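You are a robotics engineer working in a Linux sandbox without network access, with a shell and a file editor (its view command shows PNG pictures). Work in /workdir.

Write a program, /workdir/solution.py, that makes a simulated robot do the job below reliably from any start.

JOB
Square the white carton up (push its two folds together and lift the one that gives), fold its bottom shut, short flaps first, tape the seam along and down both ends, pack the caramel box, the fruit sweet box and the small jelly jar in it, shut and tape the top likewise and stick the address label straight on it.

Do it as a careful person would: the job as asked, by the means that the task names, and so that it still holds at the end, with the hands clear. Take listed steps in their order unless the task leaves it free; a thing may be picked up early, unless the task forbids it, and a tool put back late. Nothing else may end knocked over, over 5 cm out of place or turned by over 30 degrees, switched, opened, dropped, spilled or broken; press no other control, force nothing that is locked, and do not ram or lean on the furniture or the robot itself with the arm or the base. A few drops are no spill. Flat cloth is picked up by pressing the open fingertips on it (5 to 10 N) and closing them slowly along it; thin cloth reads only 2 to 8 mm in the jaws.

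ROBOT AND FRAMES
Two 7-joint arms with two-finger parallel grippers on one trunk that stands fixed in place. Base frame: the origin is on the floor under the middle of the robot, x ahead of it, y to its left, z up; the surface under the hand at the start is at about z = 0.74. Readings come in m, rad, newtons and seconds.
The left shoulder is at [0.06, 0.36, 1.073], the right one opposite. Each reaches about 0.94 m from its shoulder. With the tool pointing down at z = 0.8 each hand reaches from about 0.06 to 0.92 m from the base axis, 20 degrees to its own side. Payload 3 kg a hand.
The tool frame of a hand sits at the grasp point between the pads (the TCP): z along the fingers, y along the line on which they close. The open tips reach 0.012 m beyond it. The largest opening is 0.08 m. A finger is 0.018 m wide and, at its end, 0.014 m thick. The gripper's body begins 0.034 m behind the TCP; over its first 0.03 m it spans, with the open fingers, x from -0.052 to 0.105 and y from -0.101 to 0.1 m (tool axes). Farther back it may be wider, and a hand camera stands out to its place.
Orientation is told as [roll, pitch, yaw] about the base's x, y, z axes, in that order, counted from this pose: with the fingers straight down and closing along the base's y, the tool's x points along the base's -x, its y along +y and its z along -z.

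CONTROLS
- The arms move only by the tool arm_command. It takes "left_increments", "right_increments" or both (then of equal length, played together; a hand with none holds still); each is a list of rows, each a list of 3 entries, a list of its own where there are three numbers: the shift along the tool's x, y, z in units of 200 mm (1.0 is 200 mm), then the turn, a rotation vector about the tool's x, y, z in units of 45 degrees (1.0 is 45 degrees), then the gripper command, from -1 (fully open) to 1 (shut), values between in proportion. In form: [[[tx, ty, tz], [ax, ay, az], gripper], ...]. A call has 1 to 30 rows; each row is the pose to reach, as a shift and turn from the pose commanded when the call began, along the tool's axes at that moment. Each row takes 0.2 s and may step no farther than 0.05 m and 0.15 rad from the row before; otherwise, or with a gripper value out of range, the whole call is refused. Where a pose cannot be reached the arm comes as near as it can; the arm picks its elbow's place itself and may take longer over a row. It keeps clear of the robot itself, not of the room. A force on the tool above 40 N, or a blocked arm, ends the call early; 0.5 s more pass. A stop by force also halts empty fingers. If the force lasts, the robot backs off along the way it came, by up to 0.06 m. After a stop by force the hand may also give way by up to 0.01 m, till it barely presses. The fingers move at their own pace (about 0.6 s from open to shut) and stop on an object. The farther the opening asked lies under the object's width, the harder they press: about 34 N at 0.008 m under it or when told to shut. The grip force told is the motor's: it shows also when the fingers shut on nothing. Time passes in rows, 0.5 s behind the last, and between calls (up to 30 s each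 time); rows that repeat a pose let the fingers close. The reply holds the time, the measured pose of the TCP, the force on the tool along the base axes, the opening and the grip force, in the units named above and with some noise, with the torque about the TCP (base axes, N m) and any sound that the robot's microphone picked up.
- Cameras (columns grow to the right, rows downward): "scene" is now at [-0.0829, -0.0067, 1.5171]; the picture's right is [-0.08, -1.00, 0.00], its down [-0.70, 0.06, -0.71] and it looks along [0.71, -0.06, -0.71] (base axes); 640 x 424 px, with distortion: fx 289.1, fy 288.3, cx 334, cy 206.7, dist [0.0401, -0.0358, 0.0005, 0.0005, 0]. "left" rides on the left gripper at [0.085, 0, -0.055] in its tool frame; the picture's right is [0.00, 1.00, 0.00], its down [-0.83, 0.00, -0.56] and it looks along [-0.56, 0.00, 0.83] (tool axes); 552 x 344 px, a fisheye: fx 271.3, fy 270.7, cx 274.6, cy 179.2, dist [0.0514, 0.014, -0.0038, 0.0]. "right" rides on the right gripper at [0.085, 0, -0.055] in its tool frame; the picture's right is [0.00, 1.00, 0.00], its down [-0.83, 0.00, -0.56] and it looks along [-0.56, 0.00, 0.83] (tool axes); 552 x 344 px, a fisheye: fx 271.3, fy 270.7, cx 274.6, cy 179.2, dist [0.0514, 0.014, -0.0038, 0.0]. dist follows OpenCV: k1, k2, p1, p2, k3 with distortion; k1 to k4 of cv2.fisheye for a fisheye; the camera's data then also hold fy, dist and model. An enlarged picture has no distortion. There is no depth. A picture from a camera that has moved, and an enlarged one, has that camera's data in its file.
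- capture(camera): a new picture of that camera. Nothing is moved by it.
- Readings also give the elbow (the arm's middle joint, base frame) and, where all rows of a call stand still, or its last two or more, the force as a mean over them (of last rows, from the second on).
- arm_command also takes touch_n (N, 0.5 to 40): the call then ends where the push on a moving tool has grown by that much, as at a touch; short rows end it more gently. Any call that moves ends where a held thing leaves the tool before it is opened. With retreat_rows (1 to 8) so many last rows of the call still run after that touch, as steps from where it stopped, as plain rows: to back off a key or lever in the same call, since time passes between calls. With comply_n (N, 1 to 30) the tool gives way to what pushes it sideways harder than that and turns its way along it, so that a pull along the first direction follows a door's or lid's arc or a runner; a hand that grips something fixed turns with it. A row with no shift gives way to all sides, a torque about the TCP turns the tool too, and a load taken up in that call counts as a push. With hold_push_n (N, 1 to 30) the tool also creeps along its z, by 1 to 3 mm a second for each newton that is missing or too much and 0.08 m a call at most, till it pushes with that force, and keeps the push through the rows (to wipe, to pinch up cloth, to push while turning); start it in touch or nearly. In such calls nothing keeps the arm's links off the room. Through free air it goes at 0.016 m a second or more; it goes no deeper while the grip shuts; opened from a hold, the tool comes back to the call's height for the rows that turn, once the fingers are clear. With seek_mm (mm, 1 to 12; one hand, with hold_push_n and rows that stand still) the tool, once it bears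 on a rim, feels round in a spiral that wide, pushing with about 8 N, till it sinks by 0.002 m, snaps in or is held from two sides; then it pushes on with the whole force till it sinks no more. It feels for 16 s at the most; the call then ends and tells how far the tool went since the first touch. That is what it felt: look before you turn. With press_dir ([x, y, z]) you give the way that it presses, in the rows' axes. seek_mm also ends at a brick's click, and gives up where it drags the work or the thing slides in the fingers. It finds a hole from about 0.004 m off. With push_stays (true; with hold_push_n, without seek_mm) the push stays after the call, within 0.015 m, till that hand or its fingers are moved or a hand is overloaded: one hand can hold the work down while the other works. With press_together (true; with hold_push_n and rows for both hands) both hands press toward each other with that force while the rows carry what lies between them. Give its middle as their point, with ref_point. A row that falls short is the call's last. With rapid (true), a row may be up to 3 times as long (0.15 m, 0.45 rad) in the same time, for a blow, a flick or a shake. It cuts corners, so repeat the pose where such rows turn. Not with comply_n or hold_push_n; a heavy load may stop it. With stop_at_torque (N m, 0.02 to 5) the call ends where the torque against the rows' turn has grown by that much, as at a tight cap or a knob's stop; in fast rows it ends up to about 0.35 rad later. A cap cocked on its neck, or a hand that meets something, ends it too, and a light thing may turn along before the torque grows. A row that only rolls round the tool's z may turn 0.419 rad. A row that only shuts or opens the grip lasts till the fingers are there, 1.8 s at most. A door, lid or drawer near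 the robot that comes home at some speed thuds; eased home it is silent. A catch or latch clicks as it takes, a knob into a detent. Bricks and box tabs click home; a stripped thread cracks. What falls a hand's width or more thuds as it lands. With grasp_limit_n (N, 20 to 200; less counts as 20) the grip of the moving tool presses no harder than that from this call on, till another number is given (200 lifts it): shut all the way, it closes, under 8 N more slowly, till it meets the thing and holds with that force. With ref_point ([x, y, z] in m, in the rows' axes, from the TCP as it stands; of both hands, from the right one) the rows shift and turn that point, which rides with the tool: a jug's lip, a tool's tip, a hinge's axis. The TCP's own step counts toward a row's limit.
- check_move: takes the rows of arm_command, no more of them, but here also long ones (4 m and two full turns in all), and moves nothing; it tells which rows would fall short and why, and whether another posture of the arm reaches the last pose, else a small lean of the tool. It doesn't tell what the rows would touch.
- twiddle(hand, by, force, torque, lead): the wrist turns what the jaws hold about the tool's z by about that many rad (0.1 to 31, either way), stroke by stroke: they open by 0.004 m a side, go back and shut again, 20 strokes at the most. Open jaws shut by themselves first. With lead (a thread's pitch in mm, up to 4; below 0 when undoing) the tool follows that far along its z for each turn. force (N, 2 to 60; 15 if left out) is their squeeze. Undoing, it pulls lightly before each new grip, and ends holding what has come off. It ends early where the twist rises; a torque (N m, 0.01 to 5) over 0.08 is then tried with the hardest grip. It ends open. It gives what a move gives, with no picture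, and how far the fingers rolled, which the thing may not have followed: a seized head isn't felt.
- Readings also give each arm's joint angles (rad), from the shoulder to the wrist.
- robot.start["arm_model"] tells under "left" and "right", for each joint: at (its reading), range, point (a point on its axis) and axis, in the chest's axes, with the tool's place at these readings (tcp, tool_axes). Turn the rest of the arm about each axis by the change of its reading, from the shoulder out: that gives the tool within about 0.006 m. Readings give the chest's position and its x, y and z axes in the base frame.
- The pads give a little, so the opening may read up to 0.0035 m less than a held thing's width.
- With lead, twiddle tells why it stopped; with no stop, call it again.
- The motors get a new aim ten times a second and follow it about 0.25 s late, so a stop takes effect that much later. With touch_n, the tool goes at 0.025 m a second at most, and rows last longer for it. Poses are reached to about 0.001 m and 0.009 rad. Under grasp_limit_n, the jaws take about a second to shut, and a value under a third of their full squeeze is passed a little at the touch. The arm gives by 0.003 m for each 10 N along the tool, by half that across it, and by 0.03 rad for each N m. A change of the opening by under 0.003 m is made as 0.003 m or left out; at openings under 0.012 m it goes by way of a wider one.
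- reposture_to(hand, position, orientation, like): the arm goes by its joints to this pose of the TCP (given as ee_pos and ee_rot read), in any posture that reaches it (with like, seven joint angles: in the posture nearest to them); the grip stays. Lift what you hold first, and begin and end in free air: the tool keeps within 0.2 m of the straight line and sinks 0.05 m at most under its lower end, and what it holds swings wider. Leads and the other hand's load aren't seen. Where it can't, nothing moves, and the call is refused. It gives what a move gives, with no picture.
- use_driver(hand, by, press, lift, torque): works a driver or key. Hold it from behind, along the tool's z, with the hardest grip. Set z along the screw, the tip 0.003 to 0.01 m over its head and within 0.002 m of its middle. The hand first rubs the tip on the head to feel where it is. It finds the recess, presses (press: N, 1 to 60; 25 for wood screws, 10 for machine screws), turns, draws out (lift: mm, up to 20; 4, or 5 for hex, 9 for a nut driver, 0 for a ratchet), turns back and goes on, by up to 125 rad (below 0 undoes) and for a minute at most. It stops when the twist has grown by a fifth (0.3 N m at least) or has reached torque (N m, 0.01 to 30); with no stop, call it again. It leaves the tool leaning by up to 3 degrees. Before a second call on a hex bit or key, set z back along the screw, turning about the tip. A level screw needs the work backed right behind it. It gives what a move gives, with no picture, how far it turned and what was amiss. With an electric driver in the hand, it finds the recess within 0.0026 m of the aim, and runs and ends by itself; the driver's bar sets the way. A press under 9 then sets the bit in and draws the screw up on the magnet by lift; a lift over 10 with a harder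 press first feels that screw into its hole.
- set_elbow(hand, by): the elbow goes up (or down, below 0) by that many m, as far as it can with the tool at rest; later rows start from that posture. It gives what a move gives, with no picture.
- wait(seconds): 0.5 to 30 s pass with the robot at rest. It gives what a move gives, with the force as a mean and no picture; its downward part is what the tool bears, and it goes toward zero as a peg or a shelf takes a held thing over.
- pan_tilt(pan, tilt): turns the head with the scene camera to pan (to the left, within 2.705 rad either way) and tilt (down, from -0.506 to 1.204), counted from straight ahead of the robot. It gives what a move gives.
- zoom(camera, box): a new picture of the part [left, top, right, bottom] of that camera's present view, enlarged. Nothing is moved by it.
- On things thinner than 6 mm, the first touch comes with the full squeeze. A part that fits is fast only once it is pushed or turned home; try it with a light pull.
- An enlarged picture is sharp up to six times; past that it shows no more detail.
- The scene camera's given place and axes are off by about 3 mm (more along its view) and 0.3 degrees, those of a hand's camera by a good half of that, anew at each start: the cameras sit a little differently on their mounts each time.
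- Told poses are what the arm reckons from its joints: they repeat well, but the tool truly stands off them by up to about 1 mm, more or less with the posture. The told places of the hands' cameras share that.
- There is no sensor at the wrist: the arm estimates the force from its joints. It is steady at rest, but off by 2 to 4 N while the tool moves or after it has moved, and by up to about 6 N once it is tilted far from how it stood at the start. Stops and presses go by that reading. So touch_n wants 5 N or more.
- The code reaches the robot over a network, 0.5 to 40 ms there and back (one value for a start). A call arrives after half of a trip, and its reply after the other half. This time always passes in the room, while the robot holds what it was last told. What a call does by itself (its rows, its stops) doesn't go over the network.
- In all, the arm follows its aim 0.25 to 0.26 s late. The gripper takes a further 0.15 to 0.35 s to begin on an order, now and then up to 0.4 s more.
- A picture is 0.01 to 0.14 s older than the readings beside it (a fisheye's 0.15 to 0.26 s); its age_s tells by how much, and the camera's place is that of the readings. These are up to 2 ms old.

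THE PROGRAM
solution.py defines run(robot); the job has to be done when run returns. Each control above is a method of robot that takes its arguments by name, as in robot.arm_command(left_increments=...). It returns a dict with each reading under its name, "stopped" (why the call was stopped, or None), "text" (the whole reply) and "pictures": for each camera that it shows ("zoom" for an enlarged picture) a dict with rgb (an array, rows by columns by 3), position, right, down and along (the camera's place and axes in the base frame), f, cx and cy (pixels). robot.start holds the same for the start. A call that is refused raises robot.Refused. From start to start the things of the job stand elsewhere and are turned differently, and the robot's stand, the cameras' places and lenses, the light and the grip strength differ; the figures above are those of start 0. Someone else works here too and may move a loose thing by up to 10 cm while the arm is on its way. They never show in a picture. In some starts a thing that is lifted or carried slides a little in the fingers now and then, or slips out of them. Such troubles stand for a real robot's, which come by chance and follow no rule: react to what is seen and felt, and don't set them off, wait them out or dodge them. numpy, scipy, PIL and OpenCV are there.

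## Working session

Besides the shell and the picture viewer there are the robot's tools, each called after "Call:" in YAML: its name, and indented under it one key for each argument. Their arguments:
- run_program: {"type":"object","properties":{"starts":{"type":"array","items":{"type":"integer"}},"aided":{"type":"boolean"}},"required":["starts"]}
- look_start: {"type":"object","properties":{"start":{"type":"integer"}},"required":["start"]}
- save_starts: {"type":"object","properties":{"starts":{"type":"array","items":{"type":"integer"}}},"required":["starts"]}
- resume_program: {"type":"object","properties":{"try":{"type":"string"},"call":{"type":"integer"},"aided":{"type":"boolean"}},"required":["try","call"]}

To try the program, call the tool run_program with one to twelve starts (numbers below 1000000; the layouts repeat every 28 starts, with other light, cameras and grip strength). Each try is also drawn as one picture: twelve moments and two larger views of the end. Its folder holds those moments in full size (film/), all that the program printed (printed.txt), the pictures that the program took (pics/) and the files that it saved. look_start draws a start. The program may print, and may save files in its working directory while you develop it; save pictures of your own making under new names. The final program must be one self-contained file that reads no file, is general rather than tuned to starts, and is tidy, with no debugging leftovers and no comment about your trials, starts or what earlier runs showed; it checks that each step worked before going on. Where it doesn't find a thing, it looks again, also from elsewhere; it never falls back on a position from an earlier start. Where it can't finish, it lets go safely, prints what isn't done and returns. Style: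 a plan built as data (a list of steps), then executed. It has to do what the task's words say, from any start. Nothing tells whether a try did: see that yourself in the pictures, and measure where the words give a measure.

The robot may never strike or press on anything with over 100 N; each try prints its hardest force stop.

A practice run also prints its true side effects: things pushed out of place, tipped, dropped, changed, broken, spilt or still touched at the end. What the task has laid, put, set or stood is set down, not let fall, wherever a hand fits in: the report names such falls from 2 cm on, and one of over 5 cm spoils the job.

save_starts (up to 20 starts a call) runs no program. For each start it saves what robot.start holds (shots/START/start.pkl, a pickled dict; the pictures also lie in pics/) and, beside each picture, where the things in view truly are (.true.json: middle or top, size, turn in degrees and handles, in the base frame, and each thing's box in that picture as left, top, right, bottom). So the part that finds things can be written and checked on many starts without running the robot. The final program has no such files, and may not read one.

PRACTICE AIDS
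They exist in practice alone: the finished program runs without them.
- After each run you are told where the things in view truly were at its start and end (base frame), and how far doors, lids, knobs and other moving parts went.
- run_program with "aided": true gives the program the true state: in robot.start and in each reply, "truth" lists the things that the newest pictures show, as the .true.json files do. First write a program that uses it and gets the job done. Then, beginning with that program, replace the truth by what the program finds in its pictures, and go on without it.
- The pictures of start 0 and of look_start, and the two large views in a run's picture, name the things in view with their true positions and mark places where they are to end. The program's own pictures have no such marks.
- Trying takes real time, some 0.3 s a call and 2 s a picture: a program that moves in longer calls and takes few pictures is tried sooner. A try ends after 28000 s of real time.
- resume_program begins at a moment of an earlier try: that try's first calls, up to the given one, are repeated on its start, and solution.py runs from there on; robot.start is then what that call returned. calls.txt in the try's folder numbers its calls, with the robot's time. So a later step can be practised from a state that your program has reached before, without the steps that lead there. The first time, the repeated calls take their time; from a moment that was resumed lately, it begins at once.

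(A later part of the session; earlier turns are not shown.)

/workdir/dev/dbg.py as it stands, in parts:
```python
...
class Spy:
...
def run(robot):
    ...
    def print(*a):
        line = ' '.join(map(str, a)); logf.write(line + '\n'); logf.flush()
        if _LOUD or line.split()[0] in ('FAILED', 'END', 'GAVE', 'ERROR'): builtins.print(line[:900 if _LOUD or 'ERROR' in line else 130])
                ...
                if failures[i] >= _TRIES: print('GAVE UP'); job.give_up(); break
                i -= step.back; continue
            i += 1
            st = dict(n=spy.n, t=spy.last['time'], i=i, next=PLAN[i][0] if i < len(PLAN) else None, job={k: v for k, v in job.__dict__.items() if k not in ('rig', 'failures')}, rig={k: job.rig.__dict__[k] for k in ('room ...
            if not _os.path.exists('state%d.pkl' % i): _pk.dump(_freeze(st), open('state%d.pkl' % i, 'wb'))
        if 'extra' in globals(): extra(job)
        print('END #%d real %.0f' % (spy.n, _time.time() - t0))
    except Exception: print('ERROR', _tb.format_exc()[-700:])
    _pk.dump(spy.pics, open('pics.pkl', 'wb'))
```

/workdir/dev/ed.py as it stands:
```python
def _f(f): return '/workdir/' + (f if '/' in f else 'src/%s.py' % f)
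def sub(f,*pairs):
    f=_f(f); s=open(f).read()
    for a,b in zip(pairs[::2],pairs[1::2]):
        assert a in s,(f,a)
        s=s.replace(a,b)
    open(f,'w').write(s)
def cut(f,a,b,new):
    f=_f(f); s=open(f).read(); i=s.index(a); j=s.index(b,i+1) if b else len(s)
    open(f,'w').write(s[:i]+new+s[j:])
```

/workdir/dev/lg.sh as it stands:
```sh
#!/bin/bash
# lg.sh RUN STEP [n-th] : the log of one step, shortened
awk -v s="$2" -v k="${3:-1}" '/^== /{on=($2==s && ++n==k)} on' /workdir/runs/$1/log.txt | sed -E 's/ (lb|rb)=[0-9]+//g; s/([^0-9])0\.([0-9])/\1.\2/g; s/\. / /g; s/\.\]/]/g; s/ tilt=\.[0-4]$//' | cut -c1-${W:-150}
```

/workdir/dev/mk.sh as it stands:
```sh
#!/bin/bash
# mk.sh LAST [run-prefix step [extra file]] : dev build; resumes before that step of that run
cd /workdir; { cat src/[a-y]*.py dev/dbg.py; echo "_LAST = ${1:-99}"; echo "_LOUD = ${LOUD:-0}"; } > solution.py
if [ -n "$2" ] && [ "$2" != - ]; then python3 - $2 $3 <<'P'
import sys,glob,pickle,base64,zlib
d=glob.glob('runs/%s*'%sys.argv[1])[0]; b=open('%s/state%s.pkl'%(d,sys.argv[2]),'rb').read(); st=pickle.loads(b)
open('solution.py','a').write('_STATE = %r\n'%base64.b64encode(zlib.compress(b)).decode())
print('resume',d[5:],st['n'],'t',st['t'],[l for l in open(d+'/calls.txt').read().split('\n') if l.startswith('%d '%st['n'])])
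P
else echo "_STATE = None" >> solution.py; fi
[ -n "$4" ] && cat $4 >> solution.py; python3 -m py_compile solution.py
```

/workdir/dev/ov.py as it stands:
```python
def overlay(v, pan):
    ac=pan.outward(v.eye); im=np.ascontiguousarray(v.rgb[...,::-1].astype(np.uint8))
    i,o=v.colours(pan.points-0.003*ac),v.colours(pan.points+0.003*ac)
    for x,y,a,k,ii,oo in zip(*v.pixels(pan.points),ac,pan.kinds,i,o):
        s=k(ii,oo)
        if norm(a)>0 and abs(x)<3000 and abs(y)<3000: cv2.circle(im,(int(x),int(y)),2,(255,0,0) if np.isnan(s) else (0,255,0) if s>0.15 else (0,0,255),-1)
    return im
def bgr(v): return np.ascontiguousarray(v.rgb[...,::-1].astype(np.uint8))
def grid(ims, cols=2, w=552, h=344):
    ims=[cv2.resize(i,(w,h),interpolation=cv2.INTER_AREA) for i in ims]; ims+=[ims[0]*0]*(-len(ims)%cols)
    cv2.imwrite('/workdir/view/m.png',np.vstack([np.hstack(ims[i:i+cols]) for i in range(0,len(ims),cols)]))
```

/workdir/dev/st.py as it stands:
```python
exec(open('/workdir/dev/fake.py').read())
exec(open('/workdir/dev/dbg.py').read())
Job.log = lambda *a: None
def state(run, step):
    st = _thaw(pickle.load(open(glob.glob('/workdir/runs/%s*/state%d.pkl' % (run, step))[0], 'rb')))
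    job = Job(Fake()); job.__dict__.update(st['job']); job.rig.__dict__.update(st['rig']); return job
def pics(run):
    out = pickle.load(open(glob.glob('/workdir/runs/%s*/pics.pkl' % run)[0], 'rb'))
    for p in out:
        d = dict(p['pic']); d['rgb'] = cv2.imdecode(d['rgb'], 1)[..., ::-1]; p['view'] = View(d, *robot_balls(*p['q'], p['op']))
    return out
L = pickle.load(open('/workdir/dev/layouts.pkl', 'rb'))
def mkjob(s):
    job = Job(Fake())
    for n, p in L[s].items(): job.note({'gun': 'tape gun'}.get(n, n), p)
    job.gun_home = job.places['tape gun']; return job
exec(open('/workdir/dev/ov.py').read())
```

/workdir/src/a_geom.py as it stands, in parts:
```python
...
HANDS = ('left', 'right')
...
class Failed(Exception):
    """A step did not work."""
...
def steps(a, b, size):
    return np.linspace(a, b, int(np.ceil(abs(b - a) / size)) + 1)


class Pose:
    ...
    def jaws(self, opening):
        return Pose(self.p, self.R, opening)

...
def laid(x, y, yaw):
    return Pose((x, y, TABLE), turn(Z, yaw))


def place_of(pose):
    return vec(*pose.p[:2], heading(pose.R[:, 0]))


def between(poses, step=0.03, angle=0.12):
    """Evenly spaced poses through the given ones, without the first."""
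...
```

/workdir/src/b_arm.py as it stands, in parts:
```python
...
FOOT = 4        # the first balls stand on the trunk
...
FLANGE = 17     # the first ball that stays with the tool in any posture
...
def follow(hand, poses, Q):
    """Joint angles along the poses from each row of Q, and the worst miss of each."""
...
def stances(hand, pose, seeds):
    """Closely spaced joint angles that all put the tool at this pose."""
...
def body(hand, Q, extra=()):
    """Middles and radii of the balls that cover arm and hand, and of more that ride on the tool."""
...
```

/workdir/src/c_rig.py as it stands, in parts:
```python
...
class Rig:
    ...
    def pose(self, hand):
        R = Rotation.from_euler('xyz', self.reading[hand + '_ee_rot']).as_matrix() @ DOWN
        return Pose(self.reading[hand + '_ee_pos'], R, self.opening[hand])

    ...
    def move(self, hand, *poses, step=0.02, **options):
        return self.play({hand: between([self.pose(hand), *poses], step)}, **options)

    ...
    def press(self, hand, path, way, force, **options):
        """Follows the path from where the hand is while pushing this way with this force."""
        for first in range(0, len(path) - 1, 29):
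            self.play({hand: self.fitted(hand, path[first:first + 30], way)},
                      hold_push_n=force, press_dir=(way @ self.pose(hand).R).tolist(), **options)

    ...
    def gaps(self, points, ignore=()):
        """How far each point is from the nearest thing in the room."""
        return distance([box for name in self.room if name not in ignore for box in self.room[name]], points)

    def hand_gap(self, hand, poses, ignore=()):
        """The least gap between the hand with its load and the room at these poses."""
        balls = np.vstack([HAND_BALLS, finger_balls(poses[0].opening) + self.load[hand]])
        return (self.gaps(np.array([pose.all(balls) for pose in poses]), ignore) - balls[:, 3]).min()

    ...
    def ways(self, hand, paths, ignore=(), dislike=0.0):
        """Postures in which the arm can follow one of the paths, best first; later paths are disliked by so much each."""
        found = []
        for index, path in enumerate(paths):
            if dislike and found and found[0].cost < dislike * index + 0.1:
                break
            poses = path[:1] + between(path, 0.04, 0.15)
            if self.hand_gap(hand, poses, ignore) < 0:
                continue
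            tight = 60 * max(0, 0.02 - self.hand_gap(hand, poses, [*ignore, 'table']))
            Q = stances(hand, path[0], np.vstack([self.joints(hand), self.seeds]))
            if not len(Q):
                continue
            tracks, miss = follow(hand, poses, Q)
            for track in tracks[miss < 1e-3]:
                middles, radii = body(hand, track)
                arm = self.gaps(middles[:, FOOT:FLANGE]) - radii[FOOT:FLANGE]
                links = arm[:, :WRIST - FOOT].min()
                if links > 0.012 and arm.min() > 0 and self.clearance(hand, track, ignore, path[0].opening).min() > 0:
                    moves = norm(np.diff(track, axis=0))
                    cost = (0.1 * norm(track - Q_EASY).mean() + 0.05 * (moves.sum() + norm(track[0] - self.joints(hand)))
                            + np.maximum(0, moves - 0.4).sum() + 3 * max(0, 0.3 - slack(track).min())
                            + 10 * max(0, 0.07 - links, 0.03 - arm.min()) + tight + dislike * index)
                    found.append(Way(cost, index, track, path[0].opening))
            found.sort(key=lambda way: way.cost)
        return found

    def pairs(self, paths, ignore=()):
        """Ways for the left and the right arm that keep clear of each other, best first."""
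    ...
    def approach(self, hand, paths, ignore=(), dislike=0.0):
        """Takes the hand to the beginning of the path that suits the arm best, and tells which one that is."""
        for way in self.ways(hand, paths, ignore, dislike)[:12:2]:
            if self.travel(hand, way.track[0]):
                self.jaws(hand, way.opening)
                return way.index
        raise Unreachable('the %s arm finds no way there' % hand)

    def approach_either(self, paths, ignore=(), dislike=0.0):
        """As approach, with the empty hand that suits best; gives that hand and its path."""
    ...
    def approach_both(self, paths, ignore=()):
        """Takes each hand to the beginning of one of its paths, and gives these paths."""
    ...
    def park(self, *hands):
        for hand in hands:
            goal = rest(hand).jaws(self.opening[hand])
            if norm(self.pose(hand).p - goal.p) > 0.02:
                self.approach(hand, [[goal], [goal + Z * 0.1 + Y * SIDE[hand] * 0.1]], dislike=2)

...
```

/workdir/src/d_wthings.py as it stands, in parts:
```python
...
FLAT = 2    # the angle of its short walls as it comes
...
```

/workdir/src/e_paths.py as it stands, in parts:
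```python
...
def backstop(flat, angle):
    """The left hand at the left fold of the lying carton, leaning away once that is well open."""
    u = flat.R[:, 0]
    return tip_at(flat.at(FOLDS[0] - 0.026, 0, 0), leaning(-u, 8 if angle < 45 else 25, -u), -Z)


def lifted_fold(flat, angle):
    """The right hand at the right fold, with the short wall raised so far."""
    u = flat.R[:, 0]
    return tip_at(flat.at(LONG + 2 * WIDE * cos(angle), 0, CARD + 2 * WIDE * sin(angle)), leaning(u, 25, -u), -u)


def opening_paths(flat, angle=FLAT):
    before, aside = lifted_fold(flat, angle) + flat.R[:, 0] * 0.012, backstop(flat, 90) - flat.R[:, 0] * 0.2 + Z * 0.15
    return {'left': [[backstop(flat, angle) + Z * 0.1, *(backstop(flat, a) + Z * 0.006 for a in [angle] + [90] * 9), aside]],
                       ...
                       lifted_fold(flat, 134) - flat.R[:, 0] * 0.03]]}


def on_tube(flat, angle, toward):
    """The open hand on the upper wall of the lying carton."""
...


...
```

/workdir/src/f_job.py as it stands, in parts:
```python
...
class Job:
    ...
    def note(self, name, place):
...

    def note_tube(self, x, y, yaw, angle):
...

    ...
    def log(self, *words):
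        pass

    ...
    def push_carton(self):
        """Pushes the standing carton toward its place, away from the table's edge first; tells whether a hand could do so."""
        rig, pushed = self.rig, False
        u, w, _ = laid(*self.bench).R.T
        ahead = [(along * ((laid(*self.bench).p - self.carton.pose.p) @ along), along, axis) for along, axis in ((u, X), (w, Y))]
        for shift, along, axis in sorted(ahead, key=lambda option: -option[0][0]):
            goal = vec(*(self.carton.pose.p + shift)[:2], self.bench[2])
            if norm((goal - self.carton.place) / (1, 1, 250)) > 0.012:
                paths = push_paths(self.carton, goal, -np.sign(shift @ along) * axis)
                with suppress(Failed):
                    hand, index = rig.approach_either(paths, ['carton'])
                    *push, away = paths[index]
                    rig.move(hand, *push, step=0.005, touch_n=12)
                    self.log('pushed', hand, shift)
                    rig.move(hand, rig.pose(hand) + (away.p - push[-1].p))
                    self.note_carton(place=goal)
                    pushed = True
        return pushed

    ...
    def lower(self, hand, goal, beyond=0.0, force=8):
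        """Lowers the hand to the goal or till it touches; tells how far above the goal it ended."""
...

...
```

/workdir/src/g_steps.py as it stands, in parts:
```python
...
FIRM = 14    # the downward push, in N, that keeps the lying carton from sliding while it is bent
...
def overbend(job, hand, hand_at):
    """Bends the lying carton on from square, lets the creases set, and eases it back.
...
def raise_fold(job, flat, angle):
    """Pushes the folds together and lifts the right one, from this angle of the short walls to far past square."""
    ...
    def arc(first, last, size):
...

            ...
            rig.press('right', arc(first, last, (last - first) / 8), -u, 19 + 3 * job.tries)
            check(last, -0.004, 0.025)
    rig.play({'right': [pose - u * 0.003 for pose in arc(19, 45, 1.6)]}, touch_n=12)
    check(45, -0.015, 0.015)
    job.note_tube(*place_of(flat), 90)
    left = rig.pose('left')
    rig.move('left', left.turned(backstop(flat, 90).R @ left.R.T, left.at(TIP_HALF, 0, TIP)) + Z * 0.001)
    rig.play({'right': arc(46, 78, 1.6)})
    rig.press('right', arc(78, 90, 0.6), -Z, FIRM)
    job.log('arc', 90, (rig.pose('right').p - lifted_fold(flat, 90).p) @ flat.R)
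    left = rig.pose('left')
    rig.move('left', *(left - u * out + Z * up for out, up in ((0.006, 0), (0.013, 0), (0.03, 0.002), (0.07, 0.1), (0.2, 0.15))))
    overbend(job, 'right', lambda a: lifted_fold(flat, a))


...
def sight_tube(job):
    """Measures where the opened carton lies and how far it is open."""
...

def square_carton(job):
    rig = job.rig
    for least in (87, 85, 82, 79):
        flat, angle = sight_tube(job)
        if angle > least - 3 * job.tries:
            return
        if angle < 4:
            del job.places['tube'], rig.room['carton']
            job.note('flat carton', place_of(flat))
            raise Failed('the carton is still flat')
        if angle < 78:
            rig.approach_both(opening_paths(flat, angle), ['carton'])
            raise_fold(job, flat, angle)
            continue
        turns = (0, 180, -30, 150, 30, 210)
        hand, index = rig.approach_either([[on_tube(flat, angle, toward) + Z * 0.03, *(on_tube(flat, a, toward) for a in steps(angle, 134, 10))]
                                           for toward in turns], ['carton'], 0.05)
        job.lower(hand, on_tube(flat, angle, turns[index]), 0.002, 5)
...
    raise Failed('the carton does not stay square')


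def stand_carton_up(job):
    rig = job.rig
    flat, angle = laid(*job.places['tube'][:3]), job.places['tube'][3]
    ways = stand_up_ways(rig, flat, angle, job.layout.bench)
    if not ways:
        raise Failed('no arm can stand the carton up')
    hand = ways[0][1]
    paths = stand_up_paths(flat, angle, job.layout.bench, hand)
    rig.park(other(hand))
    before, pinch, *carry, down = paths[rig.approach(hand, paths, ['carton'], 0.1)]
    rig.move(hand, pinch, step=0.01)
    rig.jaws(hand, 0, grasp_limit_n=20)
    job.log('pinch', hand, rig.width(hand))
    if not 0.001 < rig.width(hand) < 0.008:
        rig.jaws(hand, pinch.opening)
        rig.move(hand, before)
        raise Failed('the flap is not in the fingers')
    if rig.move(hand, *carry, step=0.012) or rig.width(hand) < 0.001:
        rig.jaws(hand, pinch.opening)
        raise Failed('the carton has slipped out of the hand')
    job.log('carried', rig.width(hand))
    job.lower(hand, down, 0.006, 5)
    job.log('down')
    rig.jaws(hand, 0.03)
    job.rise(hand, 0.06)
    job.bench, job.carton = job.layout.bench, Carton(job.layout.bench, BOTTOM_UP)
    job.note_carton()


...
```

```bash
cd /workdir && for r in runs/065*; do r=${r#runs/}; echo "--- $r"; W=170 dev/lg.sh $r 5 | tail -n +7; dev/lg.sh $r 6; done
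```

```text
--- 065_start10
#74 arc 45 [-.008 -.0007 .0024] F [-2 14 -1] [ 1 -7 7] th=46.2 c=[.622 .143 .805] yaw=-80.8
#77 arc 90 [-.0025 -.001 .0003] F [-2 6 -2] [ 1 0 14] th=100.0 c=[.614 .186 .832] yaw=-81.2 tilt=1.9
#78 alone F [-3 -0 -1] [ 2 4 12] th=98.7 c=[.614 .187 .827] yaw=-81.3
#79 ahead F [-2 -0 -1] [3 3 5] th=107.4 c=[.612 .199 .825] yaw=-81.3
#81 bent 132.8108 .0003 F [-2 -1 -0] [0 3 3] th=135.0 c=[.599 .279 .804] yaw=-80.7
#84 eased F [-2 -1 0] [-2 2 -1] th=94.3 c=[.608 .226 .828] yaw=-80.6
== 6 square the carton #85 t=205 real 261
#92 tube [.609 .219] [-80.9 94.1] .73 ERR -0,-1/-.2 th=94.3 c=[.607 .226 .828] yaw=-80.6
END #92 real 271
--- 065_start15
#95 arc 45 [-.0076 -.0007 .0018] F [ 1 11 -2] [-3 -8 3] th=45.9 c=[ .705 -.057 .805] yaw=-99.3
#98 arc 90 [-.0017 .0013 .0004] F [-0 6 -2] [-2 -4 13] th=99.0 c=[ .712 -.013 .832] yaw=-99.3 tilt=1.9
#99 alone F [ 1 -2 -3] [ 0 -1 13] th=97.7 c=[ .712 -.012 .828] yaw=-99.3
#100 ahead F [ 1 -2 -3] [ 2 -1 6] th=106.0 c=[.713 0 .826] yaw=-99.3
#102 bent 132.8108 -.0002 F [ 0 -1 -3] [-2 -2 4] th=135.0 c=[.727 .079 .804] yaw=-98.4
#105 eased F [ 0 -0 -2] [ 0 2 -0] th=94.3 c=[.718 .026 .828] yaw=-98.6
== 6 square the carton #106 t=238 real 298
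#112 tube [.715 .018] [-99.1 96.1] .80 ERR -2,-2/-.5 th=94.3 c=[.718 .026 .828] yaw=-98.6
END #112 real 307
--- 065_start23
#96 arc 45 [-.0069 .0002 .0029] F [-3 11 -1] [ 0 -10 8] th=46.6 c=[.605 .196 .806] yaw=-80.2
#99 arc 90 [-.0027 -.0002 -.0002] F [-2 4 -0] [ 0 -4 11] th=101.4 c=[.597 .238 .831] yaw=-80.6 tilt=1.8
#100 alone F [-1 -1 1] [-1 -2 10] th=99.9 c=[.596 .239 .827] yaw=-80.6
#101 ahead F [-1 -1 1] [ 0 -1 4] th=108.4 c=[.593 .251 .824] yaw=-80.8
#103 bent 134.0 .002 F [-2 -1 0] [-3 -3 7] th=135.0 c=[.581 .335 .804] yaw=-79.6
#106 eased F [-2 -1 1] [-2 -1 2] th=94.3 c=[.59 .283 .828] yaw=-79.7
== 6 square the carton #107 t=237 real 297
#115 tube [.592 .277] [-79.8 94.6] .86 ERR 0,1/-.2 th=94.3 c=[.59 .283 .828] yaw=-79.7
END #115 real 307
```

```bash
cd /workdir && python3 - <<'E'
exec(open('dev/ed.py').read())
sub('g_steps', "arc(78, 90, 0.6), -Z, FIRM)", "arc(78, 87, 0.5), -Z, FIRM)", "job.log('arc', 90, (rig.pose('right').p - lifted_fold(flat, 90).p) @ flat.R)", "job.log('arc', 87, (rig.pose('right').p - lifted_fold(flat, 87).p) @ flat.R)")
sub('dev/dbg.py', "    _pk.dump(spy.pics, open('pics.pkl', 'wb'))", """    _pk.dump(spy.pics, open('pics.pkl', 'wb'))
    if spy.T: robot.pan_tilt(pan=2.0, tilt=-0.4)""")
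E
export OMP_NUM_THREADS=1; python3 - <<'E'
exec(open('dev/st.py').read())
for run,pl in (('064_start10',(.578,.344,-80,48)),('064_start15',(.751,.219,-96,72)),('064_start23',(.57,.4,-81,51))):
    job=state(run,6); rig=job.rig
    for p in (pl, (*job.layout.flat, pl[3])):
        job.note_tube(*p); P=opening_paths(laid(*p[:3]),p[3])
        print(run,np.round(p,2),[(h,round(rig.hand_gap(h,P[h][0],['carton']),3),len(rig.ways(h,P[h],['arm','carton']))) for h in HANDS], len(rig.pairs(P,['carton'])))
E
```

```text
064_start10 [  0.58   0.34 -80.    48.  ] [('left', np.float64(0.008), 72), ('right', np.float64(0.12), 0)] 0
064_start10 [  0.61   0.19 -78.84  48.  ] [('left', np.float64(0.008), 79), ('right', np.float64(0.12), 44)] 64
064_start15 [  0.75   0.22 -96.    72.  ] [('left', np.float64(0.005), 42), ('right', np.float64(0.12), 0)] 0
064_start15 [  0.71  -0.01 -98.79  72.  ] [('left', np.float64(0.008), 53), ('right', np.float64(0.12), 48)] 64
064_start23 [  0.57   0.4  -81.    51.  ] [('left', np.float64(-0.002), 0), ('right', np.float64(0.12), 0)] 0
064_start23 [  0.6    0.25 -79.12  51.  ] [('left', np.float64(0.008), 77), ('right', np.float64(0.12), 43)] 64
```

```bash
cd /workdir && python3 - <<'E'
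exec(open('dev/ed.py').read())
cut('g_steps', 'def square_carton(', 'def stand_carton_up', '''def push_back(job, flat, by):
    """Pushes the half open carton to the right by its left fold."""
    rig, u = job.rig, flat.R[:, 0]
    start = backstop(flat, FLAT).jaws(0.08) + Z * 0.002
    path = [start + Z * 0.1, start, start + u * by, start + u * (by - 0.02) + Z * 0.1]
    rig.park('right')
    rig.approach('left', [[pose + Z * 0.004 for pose in path]], ['carton'])
    rig.move('left', *path, step=0.005, touch_n=12)
    job.note_tube(*place_of(flat + u * by), job.places['tube'][3])


def bend_from_above(job, flat, angle):
    """Bends the nearly square carton on with one hand on its upper wall."""
    rig, turns = job.rig, (0, 180, -30, 150, 30, 210)
    hand, index = rig.approach_either([[on_tube(flat, angle, toward) + Z * 0.03, *(on_tube(flat, a, toward) for a in steps(angle, 140, 10))]
                                       for toward in turns], ['carton'], 0.05)
    job.lower(hand, on_tube(flat, angle, turns[index]), 0.002, 5)
    rig.press(hand, [on_tube(flat, max(a, angle), turns[index]) for a in steps(angle - 12, 90, 1)], -Z, FIRM)
    overbend(job, hand, lambda a: on_tube(flat, a, turns[index]))


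def square_carton(job):
    for least in (87, 86, 85, 83, 80):
        flat, angle = sight_tube(job)
        astray = (laid(*job.layout.flat).p - flat.p) @ flat.R[:, 0]
        if angle > least - 3 * job.tries:
            return
        if angle < 4:
            del job.places['tube'], job.rig.room['carton']
            job.note('flat carton', place_of(flat))
            raise Failed('the carton is still flat')
        if angle > 78:
            bend_from_above(job, flat, angle)
        elif astray > 0.03:
            push_back(job, flat, astray + 0.01)
        else:
            job.rig.approach_both(opening_paths(flat, angle), ['carton'])
            raise_fold(job, flat, angle)
    raise Failed('the carton does not stay square')


''')
E
dev/mk.sh 7 064_start10 6
```

```text
resume 064_start10 85 t 210.2 ['85 210.2 s arm_command']
```

Call:
resume_program:
  try: "064_start10"
  call: 85
  aided: true

```text
start 10: the program ran to its end; ended at 276 s after 33 calls; force stops 0; side effects: none; picture: runs/066_start10/film.png
truly, at the start (base frame, m): white carton middle [0.632, 0.102, 0.742], turned -79.0 degrees; caramel box middle [0.644, 0.309, 0.757], turned -171.0 degrees; white carton inside top [0.586, 0.093, 0.828], turned -79.0 degrees; fruit sweet box middle [0.771, 0.413, 0.755], turned 37.0 degrees; small jelly jar middle [0.76, 0.278, 0.769], turned 71.0 degrees; address label middle [0.651, -0.435, 0.815], turned -120.0 degrees; white carton back bottom flap middle [0.57, -0.083, 0.752], turned to 0.0 degrees (shut 90.0, open 0.0); white carton back wall middle [0.665, -0.065, 0.752], turned to 178.0 degrees (shut 90.0, open 0.0); white carton back top flap middle [0.759, -0.046, 0.752], turned to 0.0 degrees (shut 90.0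, open 0.0); red tape gun middle [0.746, -0.284, 0.769], turned -5.0 degrees; white carton front bottom flap middle [0.537, 0.084, 0.742], turned to 0.0 degrees (shut 90.0, open 0.0); white carton left bottom flap middle [0.535, 0.119, 0.749], turned to 0.0 degrees (shut 90.0, open 0.0); white carton left wall middle [0.625, 0.136, 0.749], turned to 2.0 degrees (shut 90.0, open 0.0); white carton front top flap middle [0.727, 0.12, 0.742], turned to 0.0 degrees (shut 90.0, open 0.0); label feeder middle [0.674, -0.448, 0.777], turned -120.0 degrees; white carton left top flap middle [0.716, 0.154, 0.749], turned to 0.0 degrees (shut 90.0, open 0.0)
truly, at the end (base frame, m): white carton middle [0.578, 0.344, 0.742], turned -80.0 degrees; caramel box middle [0.591, 0.645, 0.757], turned 176.0 degrees; white carton inside top [0.532, 0.336, 0.828], turned -80.0 degrees; fruit sweet box middle [0.771, 0.413, 0.755], turned 37.0 degrees; small jelly jar middle [0.857, 0.632, 0.769], turned 98.0 degrees; address label middle [0.651, -0.435, 0.815], turned -120.0 degrees; white carton left bottom flap middle [0.476, 0.392, 0.809], turned to 0.0 degrees (shut 90.0, open 0.0); white carton left wall middle [0.567, 0.408, 0.809], turned to 48.4 degrees (shut 90.0, open 0.0)
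truly, parts that move: white carton back bottom flap turns from 90 (shut) to 0 (open) degrees: 0 at the start, 0 to 0 on the way, 0 at the end; white carton back wall turns from 90 (shut) to 0 (open) degrees: 178 at the start, 68.2 to 178 on the way, 131.6 at the end; white carton back top flap turns from 90 (shut) to 0 (open) degrees: 0 at the start, 0 to 0 on the way, 0 at the end; white carton front bottom flap turns from 90 (shut) to 0 (open) degrees: 0 at the start, 0 to 0 on the way, 0 at the end; white carton left bottom flap turns from 90 (shut) to 0 (open) degrees: 0 at the start, 0 to 0 on the way, 0 at the end; white carton left wall turns from 90 (shut) to 0 (open) degrees: 2 at the start, 2 to 111.8 on the way, 48.4 at the end; white carton front top flap turns from 90 (shut) to 0 (open) degrees: 0 at the start, 0 to 0 on the way, 0 at the end; white carton left top flap turns from 90 (shut) to 0 (open) degrees: 0 at the start, 0 to 0 on the way, 0 at the end
FAILED 6 #95 the left arm finds no way there ['push_back', 'approach']
FAILED 6 #106 the left arm finds no way there ['push_back', 'approach']
FAILED 6 #116 the left arm finds no way there ['push_back', 'approach']
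GAVE UP
END #117 real 67
```

```bash
cd /workdir && r=$(ls runs | tail -1); W=170 dev/lg.sh $r 6; W=170 dev/lg.sh $r 7
```

```text
== 6 square the carton #86 t=211 real 0
#93 tube [.577 .345] [-79.3 48.2] .75 ERR -1,0/.6 th=48.4 c=[.588 .289 .807] yaw=-79.9
FAILED 6 #95 the left arm finds no way there ['push_back', 'approach']
```

```bash
cd /workdir && export OMP_NUM_THREADS=1; python3 - <<'E'
exec(open('dev/st.py').read())
job=state('064_start10',6); rig=job.rig
p=(.577,.345,-79.3,48.2); job.note_tube(*p); flat=laid(*p[:3]); u=flat.R[:,0]; by=.165
start = backstop(flat, FLAT).jaws(0.08) + Z * 0.006
path = [start + Z * 0.1, start, start + u * by, start + u * (by - 0.02) + Z * 0.1]
print(rig.hand_gap('left',path,['carton']), [(n,round(rig.hand_gap('left',between(path),[m for m in rig.room if m!=n]),3)) for n in rig.room])
poses = path[:1] + between(path, 0.04, 0.15)
Q = stances('left', path[0], rig.seeds); tr,miss=follow('left',poses,Q); print(len(Q),(miss<1e-3).sum())
for t in tr[miss<1e-3][::10]:
    m,r=body('left',t); print((rig.gaps(m[:,FOOT:FLANGE])-r[FOOT:FLANGE]).min(0).round(3))
E
```

```text
0.006127424478530884 [('table', np.float64(0.006)), ('stand', np.float64(0.275)), ('leaflet', np.float64(0.238)), ('tape gun', np.float64(0.502)), ('label', np.float64(0.631)), ('fruit sweet box', np.float64(0.045)), ('jelly jar', np.float64(0.208)), ('caramel box', np.float64(0.036)), ('carton', np.float64(-0.103))]
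74 74
[ 0.17   0.176  0.195  0.278  0.234  0.276  0.195  0.163  0.126  0.081  0.001 -0.004  0.011]
[ 0.179  0.192  0.21   0.298  0.252  0.276  0.194  0.163  0.126  0.08  -0.001 -0.006  0.01 ]
[ 0.142  0.129  0.16   0.222  0.188  0.251  0.179  0.151  0.118  0.077  0.003 -0.001  0.012]
[ 0.199  0.228  0.251  0.326  0.296  0.266  0.187  0.156  0.119  0.074 -0.006 -0.012  0.007]
[ 0.252  0.327  0.312  0.284  0.292  0.223  0.147  0.114  0.088  0.051 -0.016 -0.018  0.004]
[ 0.245  0.313  0.319  0.291  0.299  0.23   0.154  0.122  0.094  0.055 -0.015 -0.017  0.004]
[ 0.102  0.068  0.143  0.159  0.15   0.182  0.126  0.109  0.091  0.062  0.003 -0.     0.013]
[ 0.147  0.137  0.164  0.231  0.195  0.257  0.183  0.154  0.12   0.078  0.003 -0.002  0.012]
```

```bash
cd /workdir && python3 - <<'E'
exec(open('dev/ed.py').read())
sub('c_rig', "middles, radii = body(hand, track)\n", "middles, radii = body(hand, track[:4] if 'pushed' in ignore else track)\n")
sub('g_steps', "for pose in path]], ['carton'])\n    rig.move('left', *path, step=0.005", "for pose in path]], ['carton', 'pushed'])\n    rig.move('left', *path, step=0.005")
sub('f_job', "rig.approach_either(paths, ['carton'])", "rig.approach_either(paths, ['carton', 'pushed'])")
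sub('dev/dbg.py', "if spy.T: robot.pan_tilt(pan=2.0, tilt=-0.4)", "if spy.T: robot.pan_tilt(pan=2.0, tilt=-0.4); robot.capture(camera='scene')")
E
dev/mk.sh 7 064_start10 6
```

```text
resume 064_start10 85 t 210.2 ['85 210.2 s arm_command']
```

Call:
resume_program:
  try: "064_start10"
  call: 85
  aided: true

```text
start 10: the program ran to its end; ended at 398 s after 70 calls; force stops 0; side effects: none; picture: runs/067_start10/film.png
truly, at the start (base frame, m): white carton middle [0.632, 0.102, 0.742], turned -79.0 degrees; caramel box middle [0.644, 0.309, 0.757], turned -171.0 degrees; white carton inside top [0.586, 0.093, 0.828], turned -79.0 degrees; fruit sweet box middle [0.771, 0.413, 0.755], turned 37.0 degrees; small jelly jar middle [0.76, 0.278, 0.769], turned 71.0 degrees; address label middle [0.651, -0.435, 0.815], turned -120.0 degrees; white carton back bottom flap middle [0.57, -0.083, 0.752], turned to 0.0 degrees (shut 90.0, open 0.0); white carton back wall middle [0.665, -0.065, 0.752], turned to 178.0 degrees (shut 90.0, open 0.0); white carton back top flap middle [0.759, -0.046, 0.752], turned to 0.0 degrees (shut 90.0, open 0.0); red tape gun middle [0.746, -0.284, 0.769], turned -5.0 degrees; white carton front bottom flap middle [0.537, 0.084, 0.742], turned to 0.0 degrees (shut 90.0, open 0.0); white carton left bottom flap middle [0.535, 0.119, 0.749], turned to 0.0 degrees (shut 90.0, open 0.0); white carton left wall middle [0.625, 0.136, 0.749], turned to 2.0 degrees (shut 90.0, open 0.0); white carton front top flap middle [0.727, 0.12, 0.742], turned to 0.0 degrees (shut 90.0, open 0.0); label feeder middle [0.674, -0.448, 0.777], turned -120.0 degrees; white carton left top flap middle [0.716, 0.154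, 0.749], turned to 0.0 degrees (shut 90.0, open 0.0)
truly, at the end (base frame, m): white carton middle [0.536, 0.042, 0.879], turned -57.0 degrees; caramel box middle [0.591, 0.645, 0.757], turned 176.0 degrees; white carton inside top [0.608, 0.09, 0.926], turned -57.0 degrees; fruit sweet box middle [0.771, 0.413, 0.755], turned 37.0 degrees; small jelly jar middle [0.857, 0.632, 0.769], turned 98.0 degrees; address label middle [0.651, -0.435, 0.815], turned -120.0 degrees; white carton back bottom flap middle [0.683, 0.134, 0.975], turned to 0.1 degrees (shut 90.0, open 0.0); white carton right bottom flap middle [0.676, -0.014, 0.971], turned to -0.0 degrees (shut 90.0, open 0.0); white carton left bottom flap middle [0.543, 0.19, 0.971], turned to 0.0 degrees (shut 90.0, open 0.0); white carton back wall middle [0.683, 0.134, 0.879], turned to 91.6 degrees (shut 90.0, open 0.0); white carton front bottom flap middle [0.536, 0.042, 0.975], turned to 0.0 degrees (shut 90.0, open 0.0); white carton right wall middle [0.677, -0.014, 0.879], turned to 88.4 degrees (shut 90.0, open 0.0); white carton left wall middle [0.543, 0.19, 0.879], turned to 88.4 degrees (shut 90.0, open 0.0); white carton back top flap middle [0.683, 0.134, 0.783], turned to 0.0 degrees (shut 90.0, open 0.0); white carton right top flap middle [0.676, -0.014, 0.787], turned to -0.0 degrees (shut 90.0, open 0.0); white carton left top flap middle [0.543, 0.19, 0.787], turned to 0.0 degrees (shut 90.0, open 0.0)
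truly, parts that move: white carton back bottom flap turns from 90 (shut) to 0 (open) degrees: 0 at the start, -2.8 to 0.5 on the way, 0.1 at the end; white carton back wall turns from 90 (shut) to 0 (open) degrees: 178 at the start, 45 to 178 on the way, 91.6 at the end; white carton back top flap turns from 90 (shut) to 0 (open) degrees: 0 at the start, 0 to 0 on the way, 0 at the end; white carton front bottom flap turns from 90 (shut) to 0 (open) degrees: 0 at the start, 0 to 0.1 on the way, 0 at the end; white carton left bottom flap turns from 90 (shut) to 0 (open) degrees: 0 at the start, 0 to 0 on the way, 0 at the end; white carton left wall turns from 90 (shut) to 0 (open) degrees: 2 at the start, 2 to 135 on the way, 88.4 at the end; white carton front top flap turns from 90 (shut) to 0 (open) degrees: 0 at the start, 0 to 0.1 on the way, 0.1 at the end; white carton left top flap turns from 90 (shut) to 0 (open) degrees: 0 at the start, 0 to 0 on the way, 0 at the end
END #153 real 198
```

```bash
cd /workdir && r=$(ls runs | tail -1); W=170 dev/lg.sh $r 6; W=170 dev/lg.sh $r 7
```

```text
== 6 square the carton #86 t=211 real 0
#93 tube [.577 .345] [-79.4 48 ] .71 ERR -1,0/.6 th=48.4 c=[.588 .289 .807] yaw=-79.9
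#107 tube [.607 .183] [-79.7 37.6] .81 ERR -1,-2/-.2 th=37.5 c=[.62 .118 .795] yaw=-79.5
#119 arc 45 [-.002 .0003 .0012] F [-2 3 -0] [-1 1 1] th=45.5 c=[.617 .137 .804] yaw=-79.7
#122 arc 87 [.0038 .0022 .0016] F [-5 14 2] [ 2 -5 15] th=86.9 c=[.609 .187 .828] yaw=-79.5
#123 alone F [-1 -1 -0] [ 2 2 14] th=88.3 c=[.609 .189 .829] yaw=-79.5
#124 ahead F [-0 -1 -1] [ 2 4 11] th=97.1 c=[.606 .202 .828] yaw=-79.5
#126 bent 134.0 .0023 F [-0 -1 -0] [-0 1 5] th=135.0 c=[.596 .264 .804] yaw=-79.3
#129 eased F [-1 -1 -0] [-1 4 -1] th=94.4 c=[.605 .212 .828] yaw=-79.3
#138 tube [.606 .205] [-79.4 93.7] .70 ERR -0,-1/-.1 th=94.4 c=[.605 .212 .828] yaw=-79.4
== 7 stand the carton bottom up #138 t=361 real 163
#147 pinch left .0034 F [4 3 2] [-1 2 0] th=93.1 c=[.604 .214 .829] yaw=-79.4 tilt=.5
#149 carried .0034 F [ 4 0 -2] [-2 2 -0] bb=-3 th=89.2 c=[.613 .09 .911] yaw=-56.8 tilt=2.8
#151 down F [ 1 1 -0] [-2 2 -1] th=88.7 c=[.609 .088 .88 ] yaw=-56.7
END #153 real 198
```

```bash
cd /workdir && python3 - <<'E'
exec(open('dev/ed.py').read())
sub('dev/dbg.py', "\n    if spy.T: robot.pan_tilt(pan=2.0, tilt=-0.4); robot.capture(camera='scene')", "")
E
dev/mk.sh 99
```

```text
(no output)
```

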